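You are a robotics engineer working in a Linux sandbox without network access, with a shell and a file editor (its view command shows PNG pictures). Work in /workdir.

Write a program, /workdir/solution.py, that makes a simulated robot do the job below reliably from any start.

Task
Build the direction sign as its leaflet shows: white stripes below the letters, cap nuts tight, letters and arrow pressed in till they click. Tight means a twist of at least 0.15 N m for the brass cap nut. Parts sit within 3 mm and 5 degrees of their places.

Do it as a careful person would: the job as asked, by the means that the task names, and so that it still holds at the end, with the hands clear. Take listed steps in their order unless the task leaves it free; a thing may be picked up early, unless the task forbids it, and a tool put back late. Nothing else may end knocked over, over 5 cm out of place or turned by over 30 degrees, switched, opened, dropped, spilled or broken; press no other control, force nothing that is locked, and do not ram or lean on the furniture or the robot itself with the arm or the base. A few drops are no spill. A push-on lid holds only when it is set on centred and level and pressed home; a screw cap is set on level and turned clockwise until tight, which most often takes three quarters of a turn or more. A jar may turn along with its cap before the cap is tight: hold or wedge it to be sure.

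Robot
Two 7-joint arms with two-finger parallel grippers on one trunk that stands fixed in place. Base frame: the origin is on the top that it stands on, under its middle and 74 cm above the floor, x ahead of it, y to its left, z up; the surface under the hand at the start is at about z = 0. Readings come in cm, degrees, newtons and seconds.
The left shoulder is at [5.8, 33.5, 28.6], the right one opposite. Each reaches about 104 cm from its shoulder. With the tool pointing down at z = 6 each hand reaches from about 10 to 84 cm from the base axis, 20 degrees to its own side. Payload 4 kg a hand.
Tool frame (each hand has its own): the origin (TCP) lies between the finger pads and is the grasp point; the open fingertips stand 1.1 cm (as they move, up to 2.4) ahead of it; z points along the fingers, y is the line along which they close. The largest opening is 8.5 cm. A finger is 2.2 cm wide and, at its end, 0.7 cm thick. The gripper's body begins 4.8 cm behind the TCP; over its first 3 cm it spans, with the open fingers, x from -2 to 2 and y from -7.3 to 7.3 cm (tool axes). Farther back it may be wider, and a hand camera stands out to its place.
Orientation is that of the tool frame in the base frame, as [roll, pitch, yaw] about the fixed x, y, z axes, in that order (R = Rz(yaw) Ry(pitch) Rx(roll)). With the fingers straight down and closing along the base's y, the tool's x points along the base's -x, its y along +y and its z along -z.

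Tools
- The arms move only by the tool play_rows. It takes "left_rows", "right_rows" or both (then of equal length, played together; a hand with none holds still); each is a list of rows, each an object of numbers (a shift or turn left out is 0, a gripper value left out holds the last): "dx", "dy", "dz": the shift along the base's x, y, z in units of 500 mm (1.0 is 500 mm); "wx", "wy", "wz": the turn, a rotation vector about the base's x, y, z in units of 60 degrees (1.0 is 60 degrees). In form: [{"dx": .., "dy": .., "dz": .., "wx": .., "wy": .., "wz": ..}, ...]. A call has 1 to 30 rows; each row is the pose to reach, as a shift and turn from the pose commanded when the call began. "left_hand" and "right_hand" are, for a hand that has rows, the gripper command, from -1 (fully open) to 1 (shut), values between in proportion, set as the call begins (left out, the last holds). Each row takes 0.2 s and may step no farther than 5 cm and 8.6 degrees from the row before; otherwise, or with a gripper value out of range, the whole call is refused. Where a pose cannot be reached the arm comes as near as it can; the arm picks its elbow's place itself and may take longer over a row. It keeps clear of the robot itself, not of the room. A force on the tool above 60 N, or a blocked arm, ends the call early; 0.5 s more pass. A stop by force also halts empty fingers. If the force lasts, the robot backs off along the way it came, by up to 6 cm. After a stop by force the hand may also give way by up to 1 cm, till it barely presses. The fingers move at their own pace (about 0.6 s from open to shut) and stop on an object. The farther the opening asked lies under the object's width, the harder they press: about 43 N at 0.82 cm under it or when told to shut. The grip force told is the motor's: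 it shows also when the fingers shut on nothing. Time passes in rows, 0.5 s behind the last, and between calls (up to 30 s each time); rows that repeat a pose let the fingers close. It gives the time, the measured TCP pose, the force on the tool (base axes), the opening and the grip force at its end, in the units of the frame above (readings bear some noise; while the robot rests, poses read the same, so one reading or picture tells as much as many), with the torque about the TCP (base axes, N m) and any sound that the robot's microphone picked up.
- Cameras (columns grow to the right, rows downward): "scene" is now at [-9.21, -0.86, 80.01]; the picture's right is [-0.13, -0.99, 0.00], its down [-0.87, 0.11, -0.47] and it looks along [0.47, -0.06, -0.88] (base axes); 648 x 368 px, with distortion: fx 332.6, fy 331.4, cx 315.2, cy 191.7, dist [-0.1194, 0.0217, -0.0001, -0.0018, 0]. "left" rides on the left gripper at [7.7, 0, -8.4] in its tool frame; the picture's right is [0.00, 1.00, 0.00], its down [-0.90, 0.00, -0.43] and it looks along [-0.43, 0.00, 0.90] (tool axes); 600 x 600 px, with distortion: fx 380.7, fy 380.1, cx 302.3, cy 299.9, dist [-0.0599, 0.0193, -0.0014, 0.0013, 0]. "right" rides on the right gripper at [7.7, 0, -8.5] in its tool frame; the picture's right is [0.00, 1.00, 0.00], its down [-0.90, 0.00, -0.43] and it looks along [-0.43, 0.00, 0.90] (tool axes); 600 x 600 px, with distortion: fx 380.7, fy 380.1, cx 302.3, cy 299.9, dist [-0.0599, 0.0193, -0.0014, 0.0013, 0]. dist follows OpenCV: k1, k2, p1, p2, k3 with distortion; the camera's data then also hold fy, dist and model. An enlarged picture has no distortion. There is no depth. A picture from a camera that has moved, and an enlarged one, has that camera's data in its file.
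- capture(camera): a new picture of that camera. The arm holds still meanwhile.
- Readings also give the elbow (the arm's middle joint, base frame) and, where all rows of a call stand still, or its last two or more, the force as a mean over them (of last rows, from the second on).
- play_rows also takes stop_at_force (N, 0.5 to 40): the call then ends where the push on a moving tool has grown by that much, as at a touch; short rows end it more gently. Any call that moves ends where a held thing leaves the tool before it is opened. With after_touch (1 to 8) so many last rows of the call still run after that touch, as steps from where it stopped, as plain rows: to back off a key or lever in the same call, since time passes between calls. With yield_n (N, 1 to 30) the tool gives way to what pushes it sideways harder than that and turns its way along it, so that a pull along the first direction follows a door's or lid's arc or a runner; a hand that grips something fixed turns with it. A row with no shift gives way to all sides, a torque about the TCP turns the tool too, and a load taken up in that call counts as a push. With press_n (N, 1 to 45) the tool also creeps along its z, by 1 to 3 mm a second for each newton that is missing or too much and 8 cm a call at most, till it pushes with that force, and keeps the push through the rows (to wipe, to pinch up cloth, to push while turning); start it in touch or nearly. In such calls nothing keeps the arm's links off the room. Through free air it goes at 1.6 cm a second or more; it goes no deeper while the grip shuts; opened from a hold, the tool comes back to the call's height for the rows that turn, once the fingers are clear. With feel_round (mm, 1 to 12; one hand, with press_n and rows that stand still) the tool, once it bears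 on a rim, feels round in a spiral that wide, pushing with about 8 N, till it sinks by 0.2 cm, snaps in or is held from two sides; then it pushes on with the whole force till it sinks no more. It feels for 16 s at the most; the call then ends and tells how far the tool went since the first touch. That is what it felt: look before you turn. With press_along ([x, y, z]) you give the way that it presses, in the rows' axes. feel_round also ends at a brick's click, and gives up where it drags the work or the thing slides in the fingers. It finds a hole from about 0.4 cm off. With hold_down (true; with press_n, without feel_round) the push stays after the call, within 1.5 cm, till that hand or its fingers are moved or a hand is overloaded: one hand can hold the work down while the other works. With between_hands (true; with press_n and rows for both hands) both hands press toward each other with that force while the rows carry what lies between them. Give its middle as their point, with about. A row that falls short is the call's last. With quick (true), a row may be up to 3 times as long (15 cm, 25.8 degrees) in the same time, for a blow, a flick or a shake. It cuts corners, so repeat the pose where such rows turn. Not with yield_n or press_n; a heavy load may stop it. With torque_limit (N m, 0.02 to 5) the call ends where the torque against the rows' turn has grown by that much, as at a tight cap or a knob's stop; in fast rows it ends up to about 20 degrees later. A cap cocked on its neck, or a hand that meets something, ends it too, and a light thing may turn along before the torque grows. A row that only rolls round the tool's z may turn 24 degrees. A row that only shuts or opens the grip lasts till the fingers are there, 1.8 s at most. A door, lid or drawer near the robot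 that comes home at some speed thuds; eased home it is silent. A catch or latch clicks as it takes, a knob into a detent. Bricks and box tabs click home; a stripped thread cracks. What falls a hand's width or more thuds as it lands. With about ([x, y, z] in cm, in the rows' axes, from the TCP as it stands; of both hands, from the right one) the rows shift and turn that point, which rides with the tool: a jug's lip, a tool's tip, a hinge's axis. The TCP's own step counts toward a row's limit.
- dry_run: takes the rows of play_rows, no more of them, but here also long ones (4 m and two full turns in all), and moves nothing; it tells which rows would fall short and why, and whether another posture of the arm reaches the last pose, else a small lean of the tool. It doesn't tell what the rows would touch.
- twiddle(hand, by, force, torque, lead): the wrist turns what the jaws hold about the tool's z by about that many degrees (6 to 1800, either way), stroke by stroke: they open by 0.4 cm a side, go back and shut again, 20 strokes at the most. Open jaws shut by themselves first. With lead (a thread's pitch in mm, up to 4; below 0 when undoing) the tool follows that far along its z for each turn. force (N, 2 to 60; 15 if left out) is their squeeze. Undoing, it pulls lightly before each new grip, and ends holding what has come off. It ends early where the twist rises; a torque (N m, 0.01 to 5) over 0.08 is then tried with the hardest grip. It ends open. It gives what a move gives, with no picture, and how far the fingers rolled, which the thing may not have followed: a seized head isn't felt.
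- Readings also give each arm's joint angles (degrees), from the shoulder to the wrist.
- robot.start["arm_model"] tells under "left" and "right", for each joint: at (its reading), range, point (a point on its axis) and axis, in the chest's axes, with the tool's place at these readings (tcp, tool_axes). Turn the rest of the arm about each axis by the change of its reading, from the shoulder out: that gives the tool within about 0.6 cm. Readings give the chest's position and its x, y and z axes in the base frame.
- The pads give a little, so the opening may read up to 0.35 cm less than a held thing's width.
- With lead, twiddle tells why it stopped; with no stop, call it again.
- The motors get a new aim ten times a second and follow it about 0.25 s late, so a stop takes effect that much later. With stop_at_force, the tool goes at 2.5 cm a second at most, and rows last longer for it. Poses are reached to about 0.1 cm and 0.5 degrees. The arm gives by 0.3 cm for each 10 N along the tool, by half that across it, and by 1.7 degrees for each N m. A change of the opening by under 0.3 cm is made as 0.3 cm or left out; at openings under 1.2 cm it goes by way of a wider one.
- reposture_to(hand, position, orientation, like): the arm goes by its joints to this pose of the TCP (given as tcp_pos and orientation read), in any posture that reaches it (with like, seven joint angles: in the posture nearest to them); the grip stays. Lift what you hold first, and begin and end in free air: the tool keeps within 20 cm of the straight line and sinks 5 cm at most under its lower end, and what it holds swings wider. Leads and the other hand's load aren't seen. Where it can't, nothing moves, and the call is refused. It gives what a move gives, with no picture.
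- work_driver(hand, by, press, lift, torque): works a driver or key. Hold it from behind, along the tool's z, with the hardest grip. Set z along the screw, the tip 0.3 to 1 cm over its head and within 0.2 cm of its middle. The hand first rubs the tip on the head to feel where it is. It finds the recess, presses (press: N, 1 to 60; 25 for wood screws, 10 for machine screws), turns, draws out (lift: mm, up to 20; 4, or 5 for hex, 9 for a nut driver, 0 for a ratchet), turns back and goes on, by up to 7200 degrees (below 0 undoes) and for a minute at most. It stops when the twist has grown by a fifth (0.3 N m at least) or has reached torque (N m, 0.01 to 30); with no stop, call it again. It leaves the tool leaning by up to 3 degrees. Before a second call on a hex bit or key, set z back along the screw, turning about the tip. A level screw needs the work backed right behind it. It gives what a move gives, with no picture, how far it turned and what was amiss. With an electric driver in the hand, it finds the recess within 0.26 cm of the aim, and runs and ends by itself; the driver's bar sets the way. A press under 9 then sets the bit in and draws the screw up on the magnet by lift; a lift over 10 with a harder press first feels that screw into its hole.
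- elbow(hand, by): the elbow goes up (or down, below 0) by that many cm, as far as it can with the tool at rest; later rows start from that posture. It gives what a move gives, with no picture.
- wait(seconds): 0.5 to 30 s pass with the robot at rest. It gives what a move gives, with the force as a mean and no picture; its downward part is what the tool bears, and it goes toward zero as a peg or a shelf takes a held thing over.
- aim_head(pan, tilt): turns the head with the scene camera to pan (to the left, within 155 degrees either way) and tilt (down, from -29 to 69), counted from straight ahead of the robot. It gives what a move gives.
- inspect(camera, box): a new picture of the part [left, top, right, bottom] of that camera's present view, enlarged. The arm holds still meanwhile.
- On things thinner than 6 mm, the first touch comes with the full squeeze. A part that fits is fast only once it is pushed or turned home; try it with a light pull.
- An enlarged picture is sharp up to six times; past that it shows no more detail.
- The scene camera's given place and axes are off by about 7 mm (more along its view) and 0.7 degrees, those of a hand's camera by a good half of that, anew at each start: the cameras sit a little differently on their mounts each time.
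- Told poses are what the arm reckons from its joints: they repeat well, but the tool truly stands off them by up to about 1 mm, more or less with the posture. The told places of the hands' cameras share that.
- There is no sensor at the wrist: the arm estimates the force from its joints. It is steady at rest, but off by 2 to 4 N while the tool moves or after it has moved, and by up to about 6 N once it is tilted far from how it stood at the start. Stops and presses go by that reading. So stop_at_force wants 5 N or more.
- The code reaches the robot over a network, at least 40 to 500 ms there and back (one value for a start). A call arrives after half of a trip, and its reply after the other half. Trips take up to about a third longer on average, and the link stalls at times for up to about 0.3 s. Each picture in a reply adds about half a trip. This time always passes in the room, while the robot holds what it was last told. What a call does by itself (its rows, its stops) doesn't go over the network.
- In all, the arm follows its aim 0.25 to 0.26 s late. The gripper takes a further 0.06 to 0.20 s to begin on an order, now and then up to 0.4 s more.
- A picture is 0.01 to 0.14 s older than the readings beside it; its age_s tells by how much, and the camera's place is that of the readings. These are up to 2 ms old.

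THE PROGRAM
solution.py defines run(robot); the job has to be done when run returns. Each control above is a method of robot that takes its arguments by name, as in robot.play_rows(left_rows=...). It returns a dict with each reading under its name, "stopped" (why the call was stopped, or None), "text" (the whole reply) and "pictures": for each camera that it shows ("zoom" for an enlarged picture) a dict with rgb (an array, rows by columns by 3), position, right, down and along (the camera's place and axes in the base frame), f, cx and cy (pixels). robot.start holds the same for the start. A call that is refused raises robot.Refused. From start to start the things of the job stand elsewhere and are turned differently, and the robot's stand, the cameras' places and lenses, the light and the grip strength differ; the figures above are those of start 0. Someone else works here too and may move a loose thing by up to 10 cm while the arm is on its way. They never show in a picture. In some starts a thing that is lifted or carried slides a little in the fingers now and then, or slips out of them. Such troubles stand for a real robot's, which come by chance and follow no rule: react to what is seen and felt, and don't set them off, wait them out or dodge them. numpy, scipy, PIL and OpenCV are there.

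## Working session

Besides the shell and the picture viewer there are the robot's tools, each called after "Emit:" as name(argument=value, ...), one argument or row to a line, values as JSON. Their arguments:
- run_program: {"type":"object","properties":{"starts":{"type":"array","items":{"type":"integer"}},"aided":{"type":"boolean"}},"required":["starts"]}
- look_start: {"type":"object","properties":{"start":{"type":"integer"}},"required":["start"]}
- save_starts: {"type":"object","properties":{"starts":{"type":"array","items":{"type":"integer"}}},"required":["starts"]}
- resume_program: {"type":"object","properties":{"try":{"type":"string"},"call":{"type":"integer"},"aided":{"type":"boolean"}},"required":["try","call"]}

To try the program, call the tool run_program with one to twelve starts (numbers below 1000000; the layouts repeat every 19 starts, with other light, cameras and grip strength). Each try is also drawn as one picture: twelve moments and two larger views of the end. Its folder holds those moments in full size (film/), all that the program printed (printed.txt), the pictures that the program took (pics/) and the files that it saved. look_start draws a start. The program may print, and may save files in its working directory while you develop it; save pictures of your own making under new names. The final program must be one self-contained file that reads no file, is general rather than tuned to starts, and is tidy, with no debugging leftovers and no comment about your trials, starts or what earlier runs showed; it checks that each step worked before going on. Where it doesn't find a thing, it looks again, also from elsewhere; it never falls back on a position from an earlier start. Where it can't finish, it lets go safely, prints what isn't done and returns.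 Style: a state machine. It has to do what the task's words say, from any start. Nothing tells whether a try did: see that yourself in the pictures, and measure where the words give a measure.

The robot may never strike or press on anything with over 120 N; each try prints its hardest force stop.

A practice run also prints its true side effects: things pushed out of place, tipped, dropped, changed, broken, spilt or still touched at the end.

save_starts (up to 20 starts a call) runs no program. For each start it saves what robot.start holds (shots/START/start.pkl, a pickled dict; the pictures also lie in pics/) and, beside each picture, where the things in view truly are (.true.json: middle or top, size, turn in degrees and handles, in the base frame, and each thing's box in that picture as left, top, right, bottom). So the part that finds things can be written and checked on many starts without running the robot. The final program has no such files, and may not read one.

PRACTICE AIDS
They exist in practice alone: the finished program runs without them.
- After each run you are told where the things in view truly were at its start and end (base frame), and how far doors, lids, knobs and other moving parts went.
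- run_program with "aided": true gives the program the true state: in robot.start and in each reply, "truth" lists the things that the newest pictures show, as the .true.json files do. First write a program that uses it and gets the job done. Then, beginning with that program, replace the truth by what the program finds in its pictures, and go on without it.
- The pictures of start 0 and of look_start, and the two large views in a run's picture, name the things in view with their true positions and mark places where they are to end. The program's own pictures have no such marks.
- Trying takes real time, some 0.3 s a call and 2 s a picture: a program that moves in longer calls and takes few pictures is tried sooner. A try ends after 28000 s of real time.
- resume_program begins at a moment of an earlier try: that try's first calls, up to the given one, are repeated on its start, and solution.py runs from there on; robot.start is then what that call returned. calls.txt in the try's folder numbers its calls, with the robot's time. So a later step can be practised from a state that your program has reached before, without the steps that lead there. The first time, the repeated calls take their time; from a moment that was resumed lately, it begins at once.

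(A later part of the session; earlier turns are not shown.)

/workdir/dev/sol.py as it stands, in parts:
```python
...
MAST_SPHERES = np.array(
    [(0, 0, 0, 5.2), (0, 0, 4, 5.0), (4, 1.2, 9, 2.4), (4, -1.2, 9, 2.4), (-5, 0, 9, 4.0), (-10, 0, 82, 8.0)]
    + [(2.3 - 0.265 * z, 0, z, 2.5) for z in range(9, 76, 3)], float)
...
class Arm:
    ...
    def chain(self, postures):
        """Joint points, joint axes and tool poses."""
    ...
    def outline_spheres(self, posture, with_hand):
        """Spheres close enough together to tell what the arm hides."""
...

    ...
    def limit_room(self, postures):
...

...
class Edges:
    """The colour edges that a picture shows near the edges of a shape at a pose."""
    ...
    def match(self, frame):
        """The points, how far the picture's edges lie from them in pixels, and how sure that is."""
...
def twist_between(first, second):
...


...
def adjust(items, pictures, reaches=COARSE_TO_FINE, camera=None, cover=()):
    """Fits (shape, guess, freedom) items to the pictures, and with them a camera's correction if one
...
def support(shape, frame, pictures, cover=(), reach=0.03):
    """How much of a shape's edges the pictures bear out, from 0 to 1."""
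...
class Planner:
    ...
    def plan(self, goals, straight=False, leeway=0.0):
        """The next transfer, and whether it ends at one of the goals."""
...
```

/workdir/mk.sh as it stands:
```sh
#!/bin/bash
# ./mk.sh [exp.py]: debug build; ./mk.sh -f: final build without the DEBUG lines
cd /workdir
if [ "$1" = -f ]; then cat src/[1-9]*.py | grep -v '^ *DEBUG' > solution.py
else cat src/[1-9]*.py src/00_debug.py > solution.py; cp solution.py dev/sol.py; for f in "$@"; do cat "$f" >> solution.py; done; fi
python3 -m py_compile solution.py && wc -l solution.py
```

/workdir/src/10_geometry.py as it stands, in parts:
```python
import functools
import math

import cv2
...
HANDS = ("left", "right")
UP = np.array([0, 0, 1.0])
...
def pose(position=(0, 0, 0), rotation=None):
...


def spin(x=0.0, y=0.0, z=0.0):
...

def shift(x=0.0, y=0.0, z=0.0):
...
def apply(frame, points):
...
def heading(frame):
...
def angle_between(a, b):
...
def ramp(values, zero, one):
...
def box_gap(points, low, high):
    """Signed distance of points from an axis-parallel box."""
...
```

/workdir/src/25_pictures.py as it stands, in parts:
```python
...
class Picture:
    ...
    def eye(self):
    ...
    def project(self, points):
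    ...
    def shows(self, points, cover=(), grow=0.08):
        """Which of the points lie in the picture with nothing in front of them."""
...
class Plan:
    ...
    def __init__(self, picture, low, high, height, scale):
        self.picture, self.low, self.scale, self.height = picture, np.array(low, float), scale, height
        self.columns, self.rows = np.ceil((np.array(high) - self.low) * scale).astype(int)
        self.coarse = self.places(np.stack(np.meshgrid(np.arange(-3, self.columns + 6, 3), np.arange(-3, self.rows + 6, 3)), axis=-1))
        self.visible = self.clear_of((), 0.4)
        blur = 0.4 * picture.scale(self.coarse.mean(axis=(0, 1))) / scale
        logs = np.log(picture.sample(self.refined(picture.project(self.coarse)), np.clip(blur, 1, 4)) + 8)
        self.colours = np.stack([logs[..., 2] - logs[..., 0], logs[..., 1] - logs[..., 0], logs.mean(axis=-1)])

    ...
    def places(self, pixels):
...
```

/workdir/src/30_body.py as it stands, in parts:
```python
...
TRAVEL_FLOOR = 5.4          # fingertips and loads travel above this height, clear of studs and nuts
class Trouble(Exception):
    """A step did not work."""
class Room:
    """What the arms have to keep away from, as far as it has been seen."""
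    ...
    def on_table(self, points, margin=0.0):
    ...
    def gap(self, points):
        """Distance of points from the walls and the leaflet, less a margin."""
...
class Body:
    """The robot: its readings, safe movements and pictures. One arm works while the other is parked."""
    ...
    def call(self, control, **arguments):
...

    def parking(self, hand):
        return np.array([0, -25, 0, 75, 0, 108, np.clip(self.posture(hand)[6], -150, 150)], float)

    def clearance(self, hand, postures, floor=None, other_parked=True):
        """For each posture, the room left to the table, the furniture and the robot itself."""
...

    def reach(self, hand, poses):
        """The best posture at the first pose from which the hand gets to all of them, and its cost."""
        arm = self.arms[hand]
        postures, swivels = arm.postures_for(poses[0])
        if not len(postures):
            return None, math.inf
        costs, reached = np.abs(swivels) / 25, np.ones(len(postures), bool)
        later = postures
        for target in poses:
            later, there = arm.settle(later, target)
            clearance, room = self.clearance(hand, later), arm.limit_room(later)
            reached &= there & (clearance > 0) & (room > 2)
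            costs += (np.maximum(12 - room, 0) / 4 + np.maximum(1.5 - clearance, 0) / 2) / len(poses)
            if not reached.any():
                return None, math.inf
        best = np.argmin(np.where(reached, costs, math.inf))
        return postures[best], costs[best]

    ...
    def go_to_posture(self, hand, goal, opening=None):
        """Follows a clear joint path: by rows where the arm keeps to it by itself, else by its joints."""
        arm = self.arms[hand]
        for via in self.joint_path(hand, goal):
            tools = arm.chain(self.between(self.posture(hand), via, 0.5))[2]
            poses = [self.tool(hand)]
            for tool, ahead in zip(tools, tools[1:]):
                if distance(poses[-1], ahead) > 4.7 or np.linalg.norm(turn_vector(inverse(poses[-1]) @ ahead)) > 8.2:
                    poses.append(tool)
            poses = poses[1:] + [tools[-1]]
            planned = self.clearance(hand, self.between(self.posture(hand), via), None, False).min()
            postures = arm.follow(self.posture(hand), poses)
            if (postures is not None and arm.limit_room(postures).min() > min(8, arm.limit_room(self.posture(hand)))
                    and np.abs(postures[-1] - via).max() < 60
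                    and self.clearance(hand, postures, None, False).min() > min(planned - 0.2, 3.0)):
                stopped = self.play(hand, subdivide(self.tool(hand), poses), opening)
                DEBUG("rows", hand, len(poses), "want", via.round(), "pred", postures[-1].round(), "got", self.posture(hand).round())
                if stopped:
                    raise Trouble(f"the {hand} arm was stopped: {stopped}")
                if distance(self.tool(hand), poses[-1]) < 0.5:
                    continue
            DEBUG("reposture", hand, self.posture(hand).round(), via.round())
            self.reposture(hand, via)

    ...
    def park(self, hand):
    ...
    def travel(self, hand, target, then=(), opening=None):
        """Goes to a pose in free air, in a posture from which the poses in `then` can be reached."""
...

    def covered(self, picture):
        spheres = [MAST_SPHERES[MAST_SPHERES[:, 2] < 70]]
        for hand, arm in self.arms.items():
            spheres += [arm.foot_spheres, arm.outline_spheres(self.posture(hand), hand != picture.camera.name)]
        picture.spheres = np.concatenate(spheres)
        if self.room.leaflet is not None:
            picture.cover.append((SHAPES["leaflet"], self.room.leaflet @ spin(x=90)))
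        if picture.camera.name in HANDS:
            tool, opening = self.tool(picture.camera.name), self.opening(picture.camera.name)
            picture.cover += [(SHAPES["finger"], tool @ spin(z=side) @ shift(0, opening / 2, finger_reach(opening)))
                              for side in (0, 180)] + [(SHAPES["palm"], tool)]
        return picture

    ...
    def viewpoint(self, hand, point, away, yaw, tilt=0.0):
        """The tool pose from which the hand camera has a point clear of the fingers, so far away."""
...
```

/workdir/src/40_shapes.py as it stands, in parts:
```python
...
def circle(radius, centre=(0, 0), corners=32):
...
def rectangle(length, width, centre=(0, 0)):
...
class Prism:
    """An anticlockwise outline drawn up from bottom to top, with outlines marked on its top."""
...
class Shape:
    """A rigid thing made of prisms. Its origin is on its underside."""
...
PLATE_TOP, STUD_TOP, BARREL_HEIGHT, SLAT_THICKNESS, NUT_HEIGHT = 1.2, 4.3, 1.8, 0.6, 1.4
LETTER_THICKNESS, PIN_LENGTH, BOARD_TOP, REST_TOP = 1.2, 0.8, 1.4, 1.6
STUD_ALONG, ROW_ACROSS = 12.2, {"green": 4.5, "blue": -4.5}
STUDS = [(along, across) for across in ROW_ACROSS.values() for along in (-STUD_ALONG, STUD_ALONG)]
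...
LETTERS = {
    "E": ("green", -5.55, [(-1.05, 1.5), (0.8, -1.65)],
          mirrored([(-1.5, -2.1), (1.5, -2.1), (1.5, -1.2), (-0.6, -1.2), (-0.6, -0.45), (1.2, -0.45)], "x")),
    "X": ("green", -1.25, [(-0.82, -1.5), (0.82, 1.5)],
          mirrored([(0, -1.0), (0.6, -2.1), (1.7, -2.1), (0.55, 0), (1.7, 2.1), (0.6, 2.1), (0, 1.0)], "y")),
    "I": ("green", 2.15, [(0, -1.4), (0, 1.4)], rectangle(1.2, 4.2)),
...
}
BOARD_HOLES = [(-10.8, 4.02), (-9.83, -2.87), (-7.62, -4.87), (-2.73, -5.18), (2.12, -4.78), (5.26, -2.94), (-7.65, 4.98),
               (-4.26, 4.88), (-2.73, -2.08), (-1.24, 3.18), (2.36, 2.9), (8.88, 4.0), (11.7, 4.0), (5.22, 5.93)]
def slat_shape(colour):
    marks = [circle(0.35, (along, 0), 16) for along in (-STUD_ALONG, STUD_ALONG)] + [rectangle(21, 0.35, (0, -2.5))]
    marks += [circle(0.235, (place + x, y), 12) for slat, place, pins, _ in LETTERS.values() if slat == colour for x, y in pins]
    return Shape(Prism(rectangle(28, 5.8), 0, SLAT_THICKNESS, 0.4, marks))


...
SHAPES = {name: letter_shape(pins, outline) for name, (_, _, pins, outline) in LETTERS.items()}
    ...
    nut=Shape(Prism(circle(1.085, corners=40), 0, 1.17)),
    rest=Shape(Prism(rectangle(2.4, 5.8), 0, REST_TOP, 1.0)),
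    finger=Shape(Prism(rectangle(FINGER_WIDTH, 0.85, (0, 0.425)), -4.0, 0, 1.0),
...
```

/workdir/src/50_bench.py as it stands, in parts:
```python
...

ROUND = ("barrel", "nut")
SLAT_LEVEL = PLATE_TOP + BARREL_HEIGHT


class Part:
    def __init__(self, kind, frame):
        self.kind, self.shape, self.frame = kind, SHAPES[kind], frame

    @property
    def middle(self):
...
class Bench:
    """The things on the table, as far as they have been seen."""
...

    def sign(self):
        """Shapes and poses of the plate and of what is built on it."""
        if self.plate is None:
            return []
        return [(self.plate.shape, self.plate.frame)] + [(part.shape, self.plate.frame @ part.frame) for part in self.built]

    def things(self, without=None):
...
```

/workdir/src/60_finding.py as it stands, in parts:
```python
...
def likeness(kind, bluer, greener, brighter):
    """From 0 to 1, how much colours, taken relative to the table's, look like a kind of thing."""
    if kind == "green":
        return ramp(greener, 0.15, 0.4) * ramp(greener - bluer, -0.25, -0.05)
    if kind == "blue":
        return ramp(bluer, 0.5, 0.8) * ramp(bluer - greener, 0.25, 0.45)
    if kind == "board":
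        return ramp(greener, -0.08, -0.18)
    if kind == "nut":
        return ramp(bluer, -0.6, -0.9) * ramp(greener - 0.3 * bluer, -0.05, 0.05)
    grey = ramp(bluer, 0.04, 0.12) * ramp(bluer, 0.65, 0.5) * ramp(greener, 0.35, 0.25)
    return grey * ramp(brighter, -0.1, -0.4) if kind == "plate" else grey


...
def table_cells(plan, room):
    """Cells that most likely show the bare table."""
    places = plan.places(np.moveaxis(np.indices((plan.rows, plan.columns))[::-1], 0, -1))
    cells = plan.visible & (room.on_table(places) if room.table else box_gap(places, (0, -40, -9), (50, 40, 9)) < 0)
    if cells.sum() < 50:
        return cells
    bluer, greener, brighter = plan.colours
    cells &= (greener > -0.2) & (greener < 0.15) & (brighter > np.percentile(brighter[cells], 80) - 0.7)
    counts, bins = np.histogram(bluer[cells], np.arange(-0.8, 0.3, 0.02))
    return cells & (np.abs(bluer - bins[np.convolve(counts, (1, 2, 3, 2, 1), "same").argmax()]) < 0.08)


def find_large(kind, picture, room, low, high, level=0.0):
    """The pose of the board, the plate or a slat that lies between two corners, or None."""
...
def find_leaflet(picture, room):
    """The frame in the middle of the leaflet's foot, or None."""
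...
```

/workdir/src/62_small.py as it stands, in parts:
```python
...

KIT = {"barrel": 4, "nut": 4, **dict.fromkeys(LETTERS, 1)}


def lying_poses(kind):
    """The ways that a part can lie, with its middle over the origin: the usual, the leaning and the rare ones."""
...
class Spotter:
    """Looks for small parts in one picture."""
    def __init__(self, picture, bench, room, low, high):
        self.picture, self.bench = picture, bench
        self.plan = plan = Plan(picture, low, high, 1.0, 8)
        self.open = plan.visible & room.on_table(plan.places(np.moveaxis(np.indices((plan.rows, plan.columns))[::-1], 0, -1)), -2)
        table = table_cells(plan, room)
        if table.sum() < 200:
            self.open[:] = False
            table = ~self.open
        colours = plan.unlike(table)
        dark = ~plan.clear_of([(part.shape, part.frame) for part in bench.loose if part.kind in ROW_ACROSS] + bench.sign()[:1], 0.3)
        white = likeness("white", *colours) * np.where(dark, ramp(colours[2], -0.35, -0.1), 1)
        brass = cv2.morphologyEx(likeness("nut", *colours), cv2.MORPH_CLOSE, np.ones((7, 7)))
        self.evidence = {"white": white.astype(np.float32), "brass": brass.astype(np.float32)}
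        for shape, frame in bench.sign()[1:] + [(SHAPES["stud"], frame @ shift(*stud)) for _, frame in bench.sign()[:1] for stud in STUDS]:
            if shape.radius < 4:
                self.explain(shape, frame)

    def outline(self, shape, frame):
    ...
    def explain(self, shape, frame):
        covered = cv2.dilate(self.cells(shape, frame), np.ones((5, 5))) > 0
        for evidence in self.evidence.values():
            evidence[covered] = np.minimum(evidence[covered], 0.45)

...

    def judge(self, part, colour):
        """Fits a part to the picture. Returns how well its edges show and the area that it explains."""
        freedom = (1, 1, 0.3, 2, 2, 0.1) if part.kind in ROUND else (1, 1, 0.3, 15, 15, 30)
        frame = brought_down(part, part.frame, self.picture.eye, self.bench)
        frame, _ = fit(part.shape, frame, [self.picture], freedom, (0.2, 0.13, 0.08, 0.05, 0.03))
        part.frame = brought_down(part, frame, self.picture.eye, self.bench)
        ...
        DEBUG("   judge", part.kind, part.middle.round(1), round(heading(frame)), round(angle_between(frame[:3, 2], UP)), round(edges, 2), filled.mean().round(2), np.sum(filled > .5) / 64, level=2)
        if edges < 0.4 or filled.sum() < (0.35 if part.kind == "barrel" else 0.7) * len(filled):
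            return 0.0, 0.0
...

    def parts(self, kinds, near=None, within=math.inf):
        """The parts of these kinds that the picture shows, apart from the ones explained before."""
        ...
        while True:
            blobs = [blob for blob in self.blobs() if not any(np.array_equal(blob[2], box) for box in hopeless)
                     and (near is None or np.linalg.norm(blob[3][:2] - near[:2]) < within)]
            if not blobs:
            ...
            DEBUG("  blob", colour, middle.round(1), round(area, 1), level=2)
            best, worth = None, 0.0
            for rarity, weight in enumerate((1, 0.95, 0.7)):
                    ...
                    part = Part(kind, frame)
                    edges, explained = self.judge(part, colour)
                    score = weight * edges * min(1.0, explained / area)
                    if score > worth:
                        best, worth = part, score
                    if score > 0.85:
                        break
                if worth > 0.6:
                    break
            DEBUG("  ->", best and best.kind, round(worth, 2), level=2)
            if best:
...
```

```bash
cd /workdir; python3 - <<'EOF'
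s=open('src/60_finding.py').read()
s=s.replace("ramp(bluer, -0.6, -0.9) * ramp(greener - 0.3 * bluer, -0.05, 0.05)","ramp(bluer, -0.4, -0.7) * ramp(greener - 0.3 * bluer, -0.1, -0.02)")
s=s.replace('''    places = plan.places(np.moveaxis(np.indices((plan.rows, plan.columns))[::-1], 0, -1))
    cells = plan.visible & (room.on_table(places) if room.table else box_gap(places, (0, -40, -9), (50, 40, 9)) < 0)
''','''    cells = plan.visible & (room.on_table(plan.cells) if room.table else box_gap(plan.cells, (0, -40, -9), (50, 40, 9)) < 0)
''')
open('src/60_finding.py','w').write(s)
s=open('src/25_pictures.py').read()
s=s.replace('''        self.visible = self.clear_of''','''        self.cells = self.places(np.moveaxis(np.indices((self.rows, self.columns))[::-1], 0, -1))
        self.visible = self.clear_of''')
open('src/25_pictures.py','w').write(s)
s=open('src/62_small.py').read()
s=s.replace("room.on_table(plan.places(np.moveaxis(np.indices((plan.rows, plan.columns))[::-1], 0, -1)), -2)","room.on_table(plan.cells, -2)")
s=s.replace("np.ones((7, 7)))\n        self.evidence","np.ones((9, 9)))\n        self.evidence")
s=s.replace('''                    edges, explained = self.judge(part, colour)
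                    score = weight * edges * min(1.0, explained / area)
                    if score > worth:
                        best, worth = part, score
                    if score > 0.85:
                        break
                if worth > 0.6:
                    break
''','''                    part.worth = weight * self.judge(part, colour, area)
                    if part.worth > worth:
                        best, worth = part, part.worth
                    if worth > 0.85:
                        break
                if worth > 0.55:
                    break
''').replace("best, worth = None, 0.0","best, worth = None, 0.22")
s=s.replace('''    def judge(self, part, colour):
        """Fits a part to the picture. Returns how well its edges show and the area that it explains."""''','''    def judge(self, part, colour, area):
        """Fits a part to the picture; returns how well it explains a patch of this area, from 0 to 1."""''')
a=s.index("        if edges < 0.4 or"); b=s.index("    def parts(")
s=s[:a]+'''        full = min(1.0, filled.sum() / max(len(filled), 1) / (0.9 if part.kind in LETTERS else 0.7))
        if edges < (0.3 if part.kind == "barrel" else 0.45) or full < 0.6:
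            return 0.0
        return edges * full ** 2 * min(1.0, np.sum(filled > 0.5) / self.plan.scale ** 2 / area)

'''+s[b:]
s=s.replace('''def parts(self, kinds, near=None, within=math.inf):''','def parts(self, kinds):')
s=s.replace('''for box in hopeless)
                     and (near is None or np.linalg.norm(blob[3][:2] - near[:2]) < within)]''','''for box in hopeless)]''')
s=s.replace("cv2.dilate(self.cells(shape, frame), np.ones((5, 5)))","cv2.dilate(self.cells(shape, frame), np.ones((7, 7)))")
s=s.replace('''        for shape, frame in bench.sign()[1:] + [(SHAPES["stud"], frame @ shift(*stud)) for _, frame in bench.sign()[:1] for stud in STUDS]:
            if shape.radius < 4:
                self.explain(shape, frame)
''','''        for part in bench.loose + bench.fitted() + bench.studs():
            if part.kind in ROW_ACROSS:
                self.explain(SHAPES["stripe"], part.frame)
            else:
                self.explain(part.shape, part.frame)
''')
open('src/62_small.py','w').write(s)
s=open('src/40_shapes.py').read()
s=s.replace('''    rest=Shape(''','''    stripe=Shape(Prism(STRIPE, SLAT_THICKNESS - 0.1, SLAT_THICKNESS, 1.0)),
    rest=Shape(''').replace("[rectangle(21, 0.35, (0, -2.5))]","[STRIPE]").replace("BOARD_HOLES = [","STRIPE = rectangle(21, 0.35, (0, -2.5))\nBOARD_HOLES = [")
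open('src/40_shapes.py','w').write(s)
s=open('src/50_bench.py').read()
s=s.replace('''        self.kind, self.shape, self.frame = kind, SHAPES[kind], frame
''','''        self.kind, self.shape, self.frame = kind, SHAPES[kind], frame
        self.worth = 1.0        # how well the picture matched
''')
s=s.replace('''    def sign(self):
        """Shapes and poses of the plate and of what is built on it."""
        if self.plate is None:
            return []
        return [(self.plate.shape, self.plate.frame)] + [(part.shape, self.plate.frame @ part.frame) for part in self.built]
''','''    def fitted(self):
        """The built parts where they now are."""
        return [Part(part.kind, self.plate.frame @ part.frame) for part in self.built]

    def studs(self):
        return [Part("stud", self.plate.frame @ shift(*stud)) for stud in STUDS] if self.plate else []

    def sign(self):
        """Shapes and poses of the plate and of what is built on it."""
        return [(part.shape, part.frame) for part in [self.plate] + self.fitted()] if self.plate else []

    def of_kind(self, kind):
        return [part for part in self.loose if part.kind == kind]

    def wanted(self):
        """The kinds of small parts that are not built in yet, with their numbers."""
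        left = {kind: count - sum(part.kind == kind for part in self.built) for kind, count in KIT.items()}
        return {kind: count for kind, count in left.items() if count}

    def missing(self):
        return [kind for kind, count in self.wanted().items() if len(self.of_kind(kind)) < count]
''')
s=s.replace('ROUND = ("barrel", "nut")\n','ROUND = ("barrel", "nut")\nKIT = {"barrel": 4, "nut": 4, **dict.fromkeys(LETTERS, 1)}\n')
open('src/50_bench.py','w').write(s)
s=open('src/62_small.py').read()
s=s.replace('KIT = {"barrel": 4, "nut": 4, **dict.fromkeys(LETTERS, 1)}\n\n\n','')
open('src/62_small.py','w').write(s)
s=open('src/30_body.py').read()
s=s.replace('''    def covered(self, picture):
        spheres = [MAST_SPHERES[MAST_SPHERES[:, 2] < 70]]
        for hand, arm in self.arms.items():
            spheres += [arm.foot_spheres, arm.outline_spheres(self.posture(hand), hand != picture.camera.name)]
        picture.spheres = np.concatenate(spheres)
''','''    def foreseen(self, hand, tool, posture):
        """A stand-in for the picture that a hand camera would take with the other arm parked."""
        picture = copy.copy(self.cameras[hand].first)
        picture.told = tool @ self.cameras[hand].mount
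        other = HANDS[hand == "left"]
        return self.covered(picture, {hand: posture, other: self.parking(other)}, tool)

    def covered(self, picture, postures=None, tool=None):
        picture.cover, spheres = [], [MAST_SPHERES[MAST_SPHERES[:, 2] < 70]]
        for hand, arm in self.arms.items():
            posture = postures[hand] if postures else self.posture(hand)
            spheres += [arm.foot_spheres, arm.outline_spheres(posture, hand != picture.camera.name)]
        picture.spheres = np.concatenate(spheres)
''').replace('''            tool, opening = self.tool(picture.camera.name), self.opening(picture.camera.name)
''','''            tool = self.tool(picture.camera.name) if tool is None else tool
            opening = self.opening(picture.camera.name)
''')
open('src/30_body.py','w').write(s)
s=open('src/10_geometry.py').read()
s=s.replace("import functools\n","import copy\nimport functools\n")
open('src/10_geometry.py','w').write(s)
EOF
cat > src/70_eyes.py <<'EOF'

# ---------------------------------------------------------------- looking

# The furniture, from the middle of the wooden board that is screwed to the table.
TABLE_CORNERS = ((-42.1, -93.5), (38.2, 32.0))
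RESTS = {"green": (0.9, -62.0), "blue": (0.9, -71.0)}
HEAD_AIMS = ((-10, 66), (-25, 60), (10, 60), (-10, 50))


class Eyes:
    """Keeps the bench and the room up to date from pictures."""

    def __init__(self, body, bench):
        self.body, self.bench, self.room = body, bench, body.room
        self.grid = self.unseen = None

    def wide_views(self):
        """Pictures from the head with the arms out of the way, one aim after the other."""
        for hand in HANDS:
            self.body.park(hand)
        for pan, tilt in HEAD_AIMS:
            self.body.aim_head(pan, tilt)
            yield self.body.picture("scene")

    def find_room(self):
        first = self.body.covered(self.body.cameras["scene"].first)
        for picture in itertools.chain([first], self.wide_views()):
            board = find_large("board", picture, Room(), (-5, -90), (80, 80))
            if board is not None:
                self.set_board(board)
                self.room.leaflet = find_leaflet(picture, self.room)
                if self.room.leaflet is not None:
                    return
        raise Trouble("the wooden board and the leaflet were not found")

    def set_board(self, frame):
        self.room.table = tuple(frame[:2, 3] + corner for corner in TABLE_CORNERS)
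        self.bench.fixtures = [Part("board", frame)] + [
            Part("rest", shift(*frame[:2, 3]) @ shift(x + along, y)) for x, y in RESTS.values() for along in (-10.3, 10.3)]

    def find_plate(self):
        for picture in self.wide_views():
            frame = find_large("plate", picture, self.room, *self.room.table)
            if frame is not None:
                self.set_plate(frame)
                return
        raise Trouble("the backplate was not found")

    def set_plate(self, frame):
        """The plate looks the same both ways round: it keeps the way that it had, or is read from the robot's side."""
        way = self.bench.plate.frame[:3, 0] if self.bench.plate else (0.2, -1, 0)
        level = shift(*frame[:2, 3]) @ spin(z=heading(frame))
        self.bench.plate = Part("plate", level if level[:3, 0] @ way > 0 else level @ spin(z=180))

    def set_slat(self, colour, picture, low, high):
        frame = find_large(colour, picture, self.room, low, high, REST_TOP)
        if frame is not None:
            self.bench.loose = [part for part in self.bench.loose if part.kind != colour] + [Part(colour, frame)]
        return frame is not None

    def hand_view(self, hand, point, away, yaws, tilts, then=()):
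        """Goes to the first of the viewpoints that the hand reaches with ease, and takes a picture."""
        options = []
        for yaw, tilt in itertools.product(yaws, tilts):
            tool = self.body.viewpoint(hand, point, away, yaw, tilt)
            posture, cost = self.body.reach(hand, [tool, *then], TRAVEL_FLOOR)
            if posture is not None and self.body.foreseen(hand, tool, posture).shows(point[None], grow=2).all():
                options.append((cost + 0.05 * len(options), tool))
                if cost < 1:
                    break
        if not options:
            return False
        self.body.travel(hand, min(options, key=lambda option: option[0])[1], then)
        return True

    def calibrate(self, hand, kind):
        """Finds the hand camera's true place from views of a large thing from several sides; returns its pose."""
        camera = self.body.cameras[hand]
        middle = self.bench.fixtures[0].middle + ((*RESTS[kind], 0) if kind in RESTS else 0)
        outward = math.degrees(math.atan2(*(middle - self.body.arms[hand].shoulder)[1::-1]))
        for _ in range(3):
            pictures = []
            for yaw, tilt, away in ((0, 13, 40), (60, -8, 26), (125, 24, 27), (10, 34, 24), (-55, -8, 28), (-120, 20, 25)):
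                yaws, tilts = outward + yaw * np.array([1, 0.8, 0.6, 0.4]), (tilt, (tilt + 13) / 2, 13)
                if self.hand_view(hand, middle, away, yaws, tilts):
                    pictures.append(self.body.picture(hand))
            level = REST_TOP if kind in RESTS else 0.0
            frame = find_large(kind, pictures[0], self.room, middle[:2] - 32, middle[:2] + 32, level) if pictures else None
            if frame is None:
                continue
            camera.correction = np.eye(4)
            frame, = adjust([(SHAPES[kind], frame, np.array((3, 3, 0.15, 0.2, 0.2, 5)))], pictures,
                            (0.5, 0.4, 0.3, 0.2, 0.13, 0.08, 0.05, 0.04, 0.03), camera)
            shares = [support(SHAPES[kind], frame, [picture]) for picture in pictures]
            DEBUG("calibrated", hand, twist_between(np.eye(4), camera.correction), frame[:3, 3], np.round(shares, 2))
            if len(pictures) >= 4 and min(shares) > 0.4:
                return frame
            middle = apply(frame, SHAPES[kind].middle)
        raise Trouble(f"the {hand} camera could not be calibrated")

    def tiles(self):
        """Enlarged pictures from the head that cover the table."""
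        wide = next(self.wide_views())
        pixels = wide.project(self.grid)
        size = np.array(wide.rgb.shape[1::-1])
        pixels = pixels[wide.shows(self.grid)]
        low, high, tile = np.maximum(pixels.min(axis=0) - 8, 0), np.minimum(pixels.max(axis=0) + 8, size), size // 3
        counts = np.ceil((high - low - 32) / (tile - 32)).astype(int)
        corners = itertools.product(*(np.linspace(low[k], high[k] - tile[k], counts[k]) for k in (0, 1)))
        return [self.body.picture("scene", (*corner, *(corner + tile))) for corner in map(np.array, corners)
                if (box_gap(pixels, corner + 10, corner + tile - 10) < 0).any()]

    def set_up(self):
        """Finds the room, calibrates the cameras and finds the parts."""
        self.find_room()
        self.set_board(self.calibrate("left", "board"))
        slat = Part("green", self.calibrate("right", "green"))
        x, y = np.meshgrid(*(np.arange(low + 2, high - 1, 2.0) for low, high in zip(*self.room.table)))
        grid = np.c_[x.ravel(), y.ravel(), np.ones(x.size)]
        near = np.min([np.linalg.norm(grid[:, :2] - arm.shoulder[:2], axis=1) for arm in self.body.arms.values()], axis=0)
        self.grid = grid[(near < 80) & (near > 5) & (np.linalg.norm(grid[:, :2], axis=1) > 5) & (self.room.gap(grid) > -1)]
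        tiles = self.tiles()
        adjust([(part.shape, part.frame, np.full(6, 0.01)) for part in (self.bench.fixtures[0], slat)], tiles,
               (0.7, 0.5, 0.3, 0.2, 0.13, 0.08), self.body.cameras["scene"])
        DEBUG("head", twist_between(np.eye(4), self.body.cameras["scene"].correction))
        self.find_room()
        self.set_board(self.bench.fixtures[0].frame)
        self.bench.loose = [slat]
        self.survey(tiles)

    def survey(self, tiles=None):
        """Looks over the whole table from the head."""
        self.find_plate()
        wide = next(self.wide_views())
        for colour in ROW_ACROSS:
            if not any(part.kind == colour for part in self.bench.built):
                self.set_slat(colour, wide, *self.room.table)
        self.unseen = np.ones(len(self.grid), bool)
        done = []
        for picture in tiles or self.tiles():
            done += self.update(picture, keep=done)

    def update(self, picture, middle=None, radius=40.0, keep=()):
        """Finds the small parts anew that a picture shows in full, round a point; returns them."""
        shown = self.grid[picture.shows(self.grid)]
        if middle is not None:
            shown = shown[np.abs(shown - middle)[:, :2].max(axis=1) < radius]
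        if len(shown) < 4:
            return []
        low, high = shown[:, :2].min(axis=0) - 3, shown[:, :2].max(axis=0) + 3
        ring = np.pad(circle(1, corners=10), ((0, 0), (0, 1)))

        def in_view(points, margin):
            round_about = (points[:, None] + margin * ring).reshape(-1, 3)
            clear = picture.shows(round_about, grow=0.5) & (box_gap(round_about[:, :2], low, high) < 0)
            return clear.reshape(len(points), -1).all(axis=1)

        self.bench.loose = [part for part in self.bench.loose if part.kind not in KIT or part in keep
                            or not in_view(part.middle[None], part.shape.radius + 0.8)[0]]
        found = Spotter(picture, self.bench, self.room, low, high).parts(self.bench.wanted())
        self.bench.loose += found
        self.unseen &= ~in_view(self.grid, 3.0)
        DEBUG("seen", picture.camera.name, *[(part.kind, part.middle.round(1).tolist(), round(part.worth, 2)) for part in found])
        return found

    def search(self, enough, near=None):
        """Looks with the hand cameras where no picture has shown the table, until there is enough."""
        for _ in range(20):
            if enough() or not self.unseen.any():
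                break
            cells = self.grid[self.unseen]
            weights = np.exp(-0.5 * (np.linalg.norm(cells - (self.bench.plate.middle if near is None else near), axis=1) / 30) ** 2)
            crowd = np.exp(-0.5 * np.sum((cells[:, None] - cells) ** 2, axis=2) / 3 ** 2) @ weights
            target = cells[crowd.argmax()]
            options = []
            for hand, yaw, tilt in itertools.product(HANDS, range(0, 360, 45), (13, -15, 35)):
                tool = self.body.viewpoint(hand, target, 32, yaw, tilt)
                posture, cost = self.body.reach(hand, [tool], TRAVEL_FLOOR)
                if posture is not None:
                    shown = self.body.foreseen(hand, tool, posture).shows(cells, grow=2.5)
                    shown &= np.linalg.norm(cells - target, axis=1) < 20
                    cost += np.abs(posture - self.body.posture(hand)).max() / 100
                    options += [(weights[shown].sum() / (6 + cost), hand, tool)] * bool(shown[crowd.argmax()])
            if options:
                _, hand, tool = max(options, key=lambda option: option[0])
                self.body.travel(hand, tool)
                picture = self.body.picture(hand)
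                for colour in ROW_ACROSS:
                    if not any(part.kind == colour for part in self.bench.built + self.bench.loose):
                        self.set_slat(colour, picture, target[:2] - 35, target[:2] + 35)
                self.update(picture, target, 26, keep=list(self.bench.loose))
            self.unseen &= np.linalg.norm(self.grid - target, axis=1) > 4
        return enough()
EOF
python3 - <<'EOF'
s=open('/workdir/src/10_geometry.py').read()
s=s.replace("import functools\n","import functools\nimport itertools\n")
open('/workdir/src/10_geometry.py','w').write(s)
s=open('/workdir/src/30_body.py').read()
s=s.replace('''    def reach(self, hand, poses):
        """The best posture at the first pose from which the hand gets to all of them, and its cost."""''','''    def reach(self, hand, poses, floor=None):
        """The best posture at the first pose from which the hand gets to all of them, and its cost."""''')
s=s.replace("self.clearance(hand, later), arm.limit_room(later)\n","self.clearance(hand, later, floor), arm.limit_room(later)\n            floor = None\n")
s=s.replace('''    def parking(self, hand):
        return np.array([0, -25, 0, 75, 0, 108, np.clip(self.posture(hand)[6], -150, 150)], float)
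''','''    def aim_head(self, pan, tilt):
        if np.abs(np.subtract(self.reading["head pan, tilt"], (pan, tilt))).max() > 0.5:
            self.call("aim_head", pan=pan, tilt=tilt)

    def parking(self, hand):
        return np.array([0, -25, 0, 75, 0, 108, np.clip(self.posture(hand)[6], -130, 130)], float)
''')
s=s.replace('''DEBUG("rows", hand, len(poses), "want", via.round(), "pred", postures[-1].round(), "got", self.posture(hand).round())''','''DEBUG("rows", hand, len(poses), "want", via.round(), "pred", postures[-1].round(), "got", self.posture(hand).round(), level=2)''')
open('/workdir/src/30_body.py','w').write(s)
s=open('/workdir/src/70_eyes.py').read()
s=s.replace('''        self.find_room()
        self.set_board(self.bench.fixtures[0].frame)
        self.bench.loose = [slat]''','''        leaflet = find_leaflet(self.body.covered(self.body.cameras["scene"].first), self.room)
        self.bench.loose = [slat]''')
s=s.replace('''        leaflet = find_leaflet(self.body.covered(self.body.cameras["scene"].first), self.room)
''','')
s=s.replace('''        wide = next(self.wide_views())
        for colour in ROW_ACROSS:
''','''        wide = next(self.wide_views())
        wide.cover = []
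        leaflet = find_leaflet(wide, self.room)
        self.room.leaflet = self.room.leaflet if leaflet is None else leaflet
        for colour in ROW_ACROSS:
''').replace("self.set_slat(colour, wide, *self.room.table)","self.set_slat(colour, self.body.covered(wide), *self.room.table)")
s=s.replace("first = self.body.covered(self.body.cameras[\"scene\"].first)","first = self.body.covered(copy.copy(self.body.cameras[\"scene\"].first))")
open('/workdir/src/70_eyes.py','w').write(s)
EOF
cat > src/00_debug.py <<'EOF'

import pickle, time, os
np.set_printoptions(precision=3, suppress=True, linewidth=200, legacy="1.25")
DEBUG_LEVEL = 1
DEBUG_STATE = {"calls": 0, "clock": 0.0, "file": None, "t0": time.time(), "truth": None}
def DEBUG(*a, level=1):
    f = DEBUG_STATE["file"]
    if f is None:
        if level <= DEBUG_LEVEL: print(*a)
    else:
        print(f"{'  ' * (level - 1)}[{DEBUG_STATE['calls']} {DEBUG_STATE['clock']:.0f}s]", *a, file=f, flush=True)
def DEBUG_PIC(name, picture, items=(), cover=()):
    if DEBUG_STATE["file"] is None: return
    im = picture.rgb.copy()
    for sh, T in items:
        e = Edges(picture, sh, T, 0.03, cover); s = e.match(T)[2]
        for (u, v), w in zip(e.pixels, s): cv2.circle(im, (int(u * 16), int(v * 16)), 20, (0, 200, 0) if w > .5 else (255, 0, 0), -1, cv2.LINE_AA, 4)
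    cv2.imwrite(f"d{DEBUG_STATE['calls']:04d}_{name}.jpg", im[:, :, ::-1])
class DebugRobot:
    def __init__(self, robot):
        self.real, self.start, self.Refused = robot, robot.start, robot.Refused
        DEBUG_STATE["file"] = open("log.txt", "w"); DEBUG_STATE["truth"] = robot.start.get("truth")
    def __getattr__(self, name):
        f = getattr(self.real, name)
        def g(**k):
            DEBUG_STATE["calls"] += 1
            r = f(**k)
            DEBUG_STATE["clock"] = r.get("clock", DEBUG_STATE["clock"]); DEBUG_STATE["truth"] = r.get("truth", DEBUG_STATE["truth"])
            if r.get("stopped") or r.get("sound") or r.get("sounds") or name == "twiddle": DEBUG("   ", name, "stopped:", r.get("stopped"), "|", [l for l in r["text"].split("\n") if not l.startswith(("left_", "right_", "chest", "head", "clock", "truth"))])
            return r
        return g
EOF
cat > exp/e3.py <<'EOF'
def run(robot):
    robot = DebugRobot(robot)
    b = Body(robot); be = Bench(); e = Eyes(b, be); t = time.process_time()
    e.set_up(); c1 = b.reading["clock"]; m = be.missing()
    ok = e.search(lambda: not be.missing() and be.of_kind("blue"))
    for p in be.loose + [be.plate]: DEBUG(p.kind, p.middle, round(heading(p.frame)), round(angle_between(p.frame[:3, 2], UP)), round(p.worth, 2))
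    print("clock", round(c1), round(b.reading["clock"]), "cpu", round(time.process_time() - t), "missing", m, be.missing(), len(be.loose))
    pickle.dump(dict(start=robot.start, reading=b.reading, loose=[(p.kind, p.frame) for p in be.loose], plate=be.plate.frame, board=be.fixtures[0].frame, leaflet=b.room.leaflet, cams={k: c.correction for k, c in b.cameras.items()}), open("W.pkl", "wb"))
EOF
./mk.sh exp/e3.py
```

```text
1713 solution.py
```

Emit:
run_program(
  starts=[0,15],
  aided=true,
)

```text
start 0: the program ran to its end; ended at 85 s after 45 calls; force stops 0; side effects: none; picture: runs/009_start0/film.png
truly, at the start (base frame, cm): dark sign backplate middle [33.3, -9.1, 2.2], turned -91.0 degrees; green sign slat middle [37.2, -38.0, 1.9], turned 0.0 degrees; blue sign slat middle [37.2, -47.0, 1.9], turned 0.0 degrees; standoff barrel middle [21.5, -16.5, 0.9], turned -173.0 degrees; standoff barrel middle [13.1, 1.3, 0.9], turned -54.0 degrees; standoff barrel middle [47.4, -1.1, 0.9], turned 20.0 degrees; standoff barrel middle [47.1, -7.0, 0.9], turned 109.0 degrees; brass cap nut middle [48.1, -14.1, 0.7], turned -158.0 degrees; brass cap nut middle [40.3, -32.3, 0.7], turned 98.0 degrees; brass cap nut middle [30.2, -57.0, 0.7], turned -40.0 degrees; brass cap nut middle [20.5, -27.5, 0.7], turned -156.0 degrees; white letter e middle [61.9, 26.9, 1.0], turned -113.0 degrees; white letter x middle [34.1, 41.6, 1.0], turned -93.0 degrees; white letter i middle [48.7, 37.0, 0.6], turned 139.0 degrees; white letter t middle [47.3, 7.8, 0.8], turned 86.0 degrees; white letter w middle [27.6, 11.8, 0.9], turned -150.0 degrees
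truly, at the end (base frame, cm): dark sign backplate middle [33.3, -9.1, 2.2], turned -91.0 degrees; green sign slat middle [37.2, -38.0, 1.9], turned 0.0 degrees; blue sign slat middle [37.2, -47.0, 1.9], turned 0.0 degrees; standoff barrel middle [21.5, -16.5, 0.9], turned -173.0 degrees; standoff barrel middle [13.1, 1.3, 0.9], turned -54.0 degrees; standoff barrel middle [47.4, -1.1, 0.9], turned 20.0 degrees; standoff barrel middle [47.1, -7.0, 0.9], turned 109.0 degrees; brass cap nut middle [48.1, -14.1, 0.7], turned -158.0 degrees; brass cap nut middle [40.3, -32.3, 0.7], turned 98.0 degrees; brass cap nut middle [30.2, -57.0, 0.7], turned -40.0 degrees; brass cap nut middle [20.5, -27.5, 0.7], turned -156.0 degrees; white letter e middle [61.9, 26.9, 1.0], turned -113.0 degrees; white letter x middle [34.1, 41.6, 1.0], turned -93.0 degrees; white letter i middle [48.7, 37.0, 0.6], turned 139.0 degrees; white letter t middle [47.3, 7.8, 0.8], turned 86.0 degrees; white letter w middle [27.6, 11.8, 0.9], turned -150.0 degrees
clock 78 78 cpu 15 missing [] [] 17

start 15: the program ran to its end; ended at 180 s after 65 calls; force stops 0; side effects: none; picture: runs/009_start15/film.png
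truly, at the start (base frame, cm): dark sign backplate middle [34.9, -26.5, 2.2], turned -98.0 degrees; green sign slat middle [37.2, -53.0, 1.9], turned 0.0 degrees; blue sign slat middle [37.2, -62.0, 1.9], turned 0.0 degrees; standoff barrel middle [20.5, -32.4, 0.9], turned -112.0 degrees; standoff barrel middle [16.0, -29.9, 0.9], turned 59.0 degrees; standoff barrel middle [33.1, 22.0, 0.9], turned 15.0 degrees; standoff barrel middle [15.1, -24.7, 0.9], turned 89.0 degrees; brass cap nut middle [45.9, -71.2, 0.7], turned -121.0 degrees; brass cap nut middle [19.7, -15.6, 0.7], turned -154.0 degrees; white letter e middle [26.3, 25.3, 1.0], turned -83.0 degrees; white letter x middle [52.0, 16.5, 1.1], turned 173.0 degrees; white letter i middle [20.2, 9.4, 0.6], turned -47.0 degrees; white letter t middle [50.4, 4.0, 1.6], turned 151.0 degrees; white letter w middle [10.9, -2.5, 0.9], turned 67.0 degrees; white letter c middle [46.2, 23.7, 0.9], turned 118.0 degrees; white pinned arrow middle [19.2, -8.9, 1.0], turned 67.0 degrees
truly, at the end (base frame, cm): dark sign backplate middle [34.9, -26.5, 2.2], turned -98.0 degrees; green sign slat middle [37.2, -53.0, 1.9], turned 0.0 degrees; blue sign slat middle [37.2, -62.0, 1.9], turned 0.0 degrees; standoff barrel middle [20.5, -32.4, 0.9], turned -112.0 degrees; standoff barrel middle [16.0, -29.9, 0.9], turned 59.0 degrees; standoff barrel middle [33.1, 22.0, 0.9], turned 15.0 degrees; standoff barrel middle [15.1, -24.7, 0.9], turned 89.0 degrees; brass cap nut middle [45.9, -71.2, 0.7], turned -121.0 degrees; brass cap nut middle [14.3, -58.7, 0.7], turned 169.0 degrees; brass cap nut middle [19.7, -15.6, 0.7], turned -154.0 degrees; brass cap nut middle [19.5, -58.1, 0.7], turned -123.0 degrees; white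 letter e middle [26.3, 25.3, 1.0], turned -83.0 degrees; white letter x middle [52.0, 16.5, 1.1], turned 173.0 degrees; white letter i middle [20.2, 9.4, 0.6], turned -47.0 degrees; white letter t middle [50.4, 4.0, 1.6], turned 151.0 degrees; white letter w middle [10.9, -2.5, 0.9], turned 67.0 degrees
clock 100 179 cpu 27 missing ['nut', 'W'] ['W'] 16
```

```bash
cd /workdir
grep -v '^  ' runs/009_start0/log.txt | cut -c1-220; echo; grep -v '^  ' runs/009_start15/log.txt | cut -c1-220 | head -48
```

```text
[0 0s] large board 0.9
[0 0s] leaflet 0.89
[0 0s] reposture right [-17.  32. -51.  88.  25.  72. 143.] [  0. -25.   0.  75.   0. 108. 130.]
[14 28s] large board 0.84
[14 28s] calibrated left [ 0.016  0.059  0.236 -0.202  0.049  0.428] [36.292 23.986 -0.036] [0.64 0.63 0.62 0.66 0.62 0.61]
[14 28s] reposture left [  54.   12.    7.  133.   29.   41. -115.] [   0.  -25.    0.   75.    0.  108. -115.]
[15 33s] reposture right [  1. -25.   0.  75.   1. 108. 129.] [-44.  26. -54.  85.  17.  91. 161.]
[24 54s] reposture right [   4.   51.   18.   74.   -7.   90. -166.] [  1.   6.   0. 124.  10.  46. 109.]
[28 72s] large green 0.85
[28 72s] calibrated right [-0.057 -0.012  0.669 -0.67  -0.355 -0.043] [ 37.135 -37.99    1.524] [0.66 0.6  0.77 0.55 0.62 0.6 ]
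[43 78s] head [ 0.007 -0.433  1.498  0.111  0.4   -0.269]
[44 78s] large plate 0.94
[45 78s] leaflet 0.9
[45 78s] large green 0.88
[45 78s] large blue 0.82
[45 78s] seen scene ('E', [62.1, 26.9, 1.4], 0.8) ('T', [47.4, 7.9, 1.2], 0.76) ('I', [49.2, 36.7, 0.6], 0.69)
[45 78s] seen scene ('W', [27.7, 11.8, 1.3], 0.77) ('X', [34.3, 41.6, 1.3], 0.79)
[45 78s] seen scene ('C', [7.5, 10.9, 1.2], 0.75)
[45 78s] seen scene
[45 78s] seen scene ('nut', [48.1, -14.1, 0.6], 0.9) ('nut', [40.2, -32.3, 0.6], 0.86) ('barrel', [47.5, -1.1, 0.9], 0.54) ('barrel', [47.0, -7.0, 0.9], 0.56)
[45 78s] seen scene ('nut', [20.4, -27.4, 0.6], 0.88) ('barrel', [21.4, -16.4, 0.9], 0.67)
[45 78s] seen scene ('arrow', [17.4, -7.2, 1.4], 0.78) ('barrel', [13.1, 1.4, 0.9], 0.69)
[45 78s] seen scene
[45 78s] seen scene
[45 78s] seen scene ('nut', [30.0, -56.9, 0.6], 0.84)
[45 78s] seen scene
[45 78s] seen scene
[45 78s] green [ 37.062 -37.836   1.921] 0 0 1.0
[45 78s] blue [ 37.101 -46.795   1.9  ] 0 0 1.0
[45 78s] E [62.069 26.852  1.363] -113 1 0.8
[45 78s] T [47.382  7.868  1.218] 86 17 0.76
[45 78s] I [49.176 36.716  0.625] 63 90 0.69
[45 78s] W [27.653 11.755  1.317] -151 12 0.77
[45 78s] X [34.273 41.591  1.338] 87 1 0.79
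[45 78s] C [ 7.46  10.896  1.23 ] 122 15 0.75
[45 78s] nut [ 48.095 -14.069   0.588] 0 0 0.9
[45 78s] nut [ 40.208 -32.301   0.594] 0 0 0.86
[45 78s] barrel [47.454 -1.062  0.917] 0 1 0.54
[45 78s] barrel [47.04  -6.963  0.913] 0 1 0.56
[45 78s] nut [ 20.391 -27.402   0.599] 0 1 0.88
[45 78s] barrel [ 21.413 -16.354   0.914] 0 1 0.67
[45 78s] arrow [17.382 -7.217  1.382] -88 2 0.78
[45 78s] barrel [13.103  1.353  0.916] 0 1 0.69
[45 78s] nut [ 30.005 -56.858   0.593] 0 0 0.84
[45 78s] plate [33.446 -9.053  0.6  ] -91 0 1.0

[0 0s] large board 0.91
[0 0s] leaflet 0.89
[0 0s] reposture right [  14.   15.   43.   97.  -11.   72. -148.] [   0.  -25.    0.   75.    0.  108. -130.]
[11 28s] reposture left [ 29.  37. -11.  88.   5.  69. 168.] [  30.   15.    0.  112.   -9.   49. -111.]
[15 46s] large board 0.89
[15 46s] calibrated left [ 0.044  0.195  0.312  0.197 -0.18   0.107] [36.238  8.913 -0.087] [0.55 0.55 0.55 0.57 0.52 0.54]
[15 46s] reposture left [  60.   20.   -6.  121.   33.   44. -112.] [   0.  -25.    0.   75.    0.  108. -112.]
[16 50s] reposture right [  -2.  -25.   -0.   75.   -1.  108. -129.] [-58.  31. -44.  74.  18.  95. 163.]
[30 93s] large green 0.87
[30 93s] calibrated right [ 0.042  0.05  -0.084  0.351  0.229  0.227] [ 37.193 -53.001   1.531] [0.65 0.68 0.63 0.64 0.64 0.65]
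[30 93s] reposture right [-88.  21. -35. 123. -13.  37.  94.] [  0. -25.   0.  75.   0. 108.  94.]
[45 100s] head [-0.258  0.838  0.687  0.173  0.118  0.498]
[46 100s] large plate 0.89
[47 100s] leaflet 0.88
[47 100s] large green 0.75
[47 100s] large blue 0.81
[47 100s] seen scene ('C', [46.2, 23.6, 1.3], 0.71) ('X', [51.5, 16.1, 2.3], 0.69) ('T', [49.9, 3.9, 2.6], 0.82)
[47 100s] seen scene ('barrel', [33.1, 21.9, 0.9], 0.68)
[47 100s] seen scene ('E', [26.3, 25.1, 1.4], 0.69) ('I', [19.9, 9.5, 0.7], 0.79)
[47 100s] seen scene
[47 100s] seen scene
[47 100s] seen scene ('arrow', [19.1, -8.9, 1.4], 0.82) ('barrel', [20.4, -32.2, 0.9], 0.74) ('nut', [19.7, -15.5, 0.6], 0.9) ('barrel', [16.4, -30.2, 0.9], 0.28)
[47 100s] seen scene ('barrel', [15.0, -24.6, 0.9], 0.55)
[47 100s] seen scene
[47 100s] seen scene ('nut', [46.0, -71.3, 0.6], 0.88)
[47 100s] seen scene
[47 100s] seen scene
[47 100s] seen scene
[49 128s] seen right ('nut', [19.4, -58.0, 0.6], 0.91)
[51 132s] seen right
[53 137s] seen right ('nut', [14.3, -58.7, 0.6], 0.84)
[53 137s] reposture right [-88.  11.  18. 113. -11.  70. -24.] [  0. -25.   0.  75.   0. 108. -24.]
[56 145s] seen left
[57 152s] reposture right [ -1. -25.   0.  75.  -0. 108. -24.] [-115.  -12.   52.  131.    6.   71.  -18.]
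[59 159s] seen right
[59 159s] reposture right [-112.  -12.   54.  131.    6.   71.  -18.] [  0. -25.   0.  75.   0. 108. -18.]
[62 170s] seen left
[65 179s] seen right
[65 179s] green [ 37.259 -52.89    1.923] 0 0 1.0
[65 179s] blue [ 37.23  -61.846   1.915] 0 0 1.0
[65 179s] C [46.19  23.626  1.281] 118 16 0.71
[65 179s] X [51.504 16.142  2.316] 174 27 0.69
[65 179s] T [49.924  3.885  2.613] 151 1 0.82
[65 179s] barrel [33.13  21.858  0.912] 0 1 0.68
[65 179s] E [26.254 25.093  1.418] -83 3 0.69
[65 179s] I [19.921  9.51   0.707] 140 97 0.79
[65 179s] arrow [19.14  -8.924  1.389] 68 4 0.82
[65 179s] barrel [ 20.426 -32.226   0.914] 0 1 0.74
```

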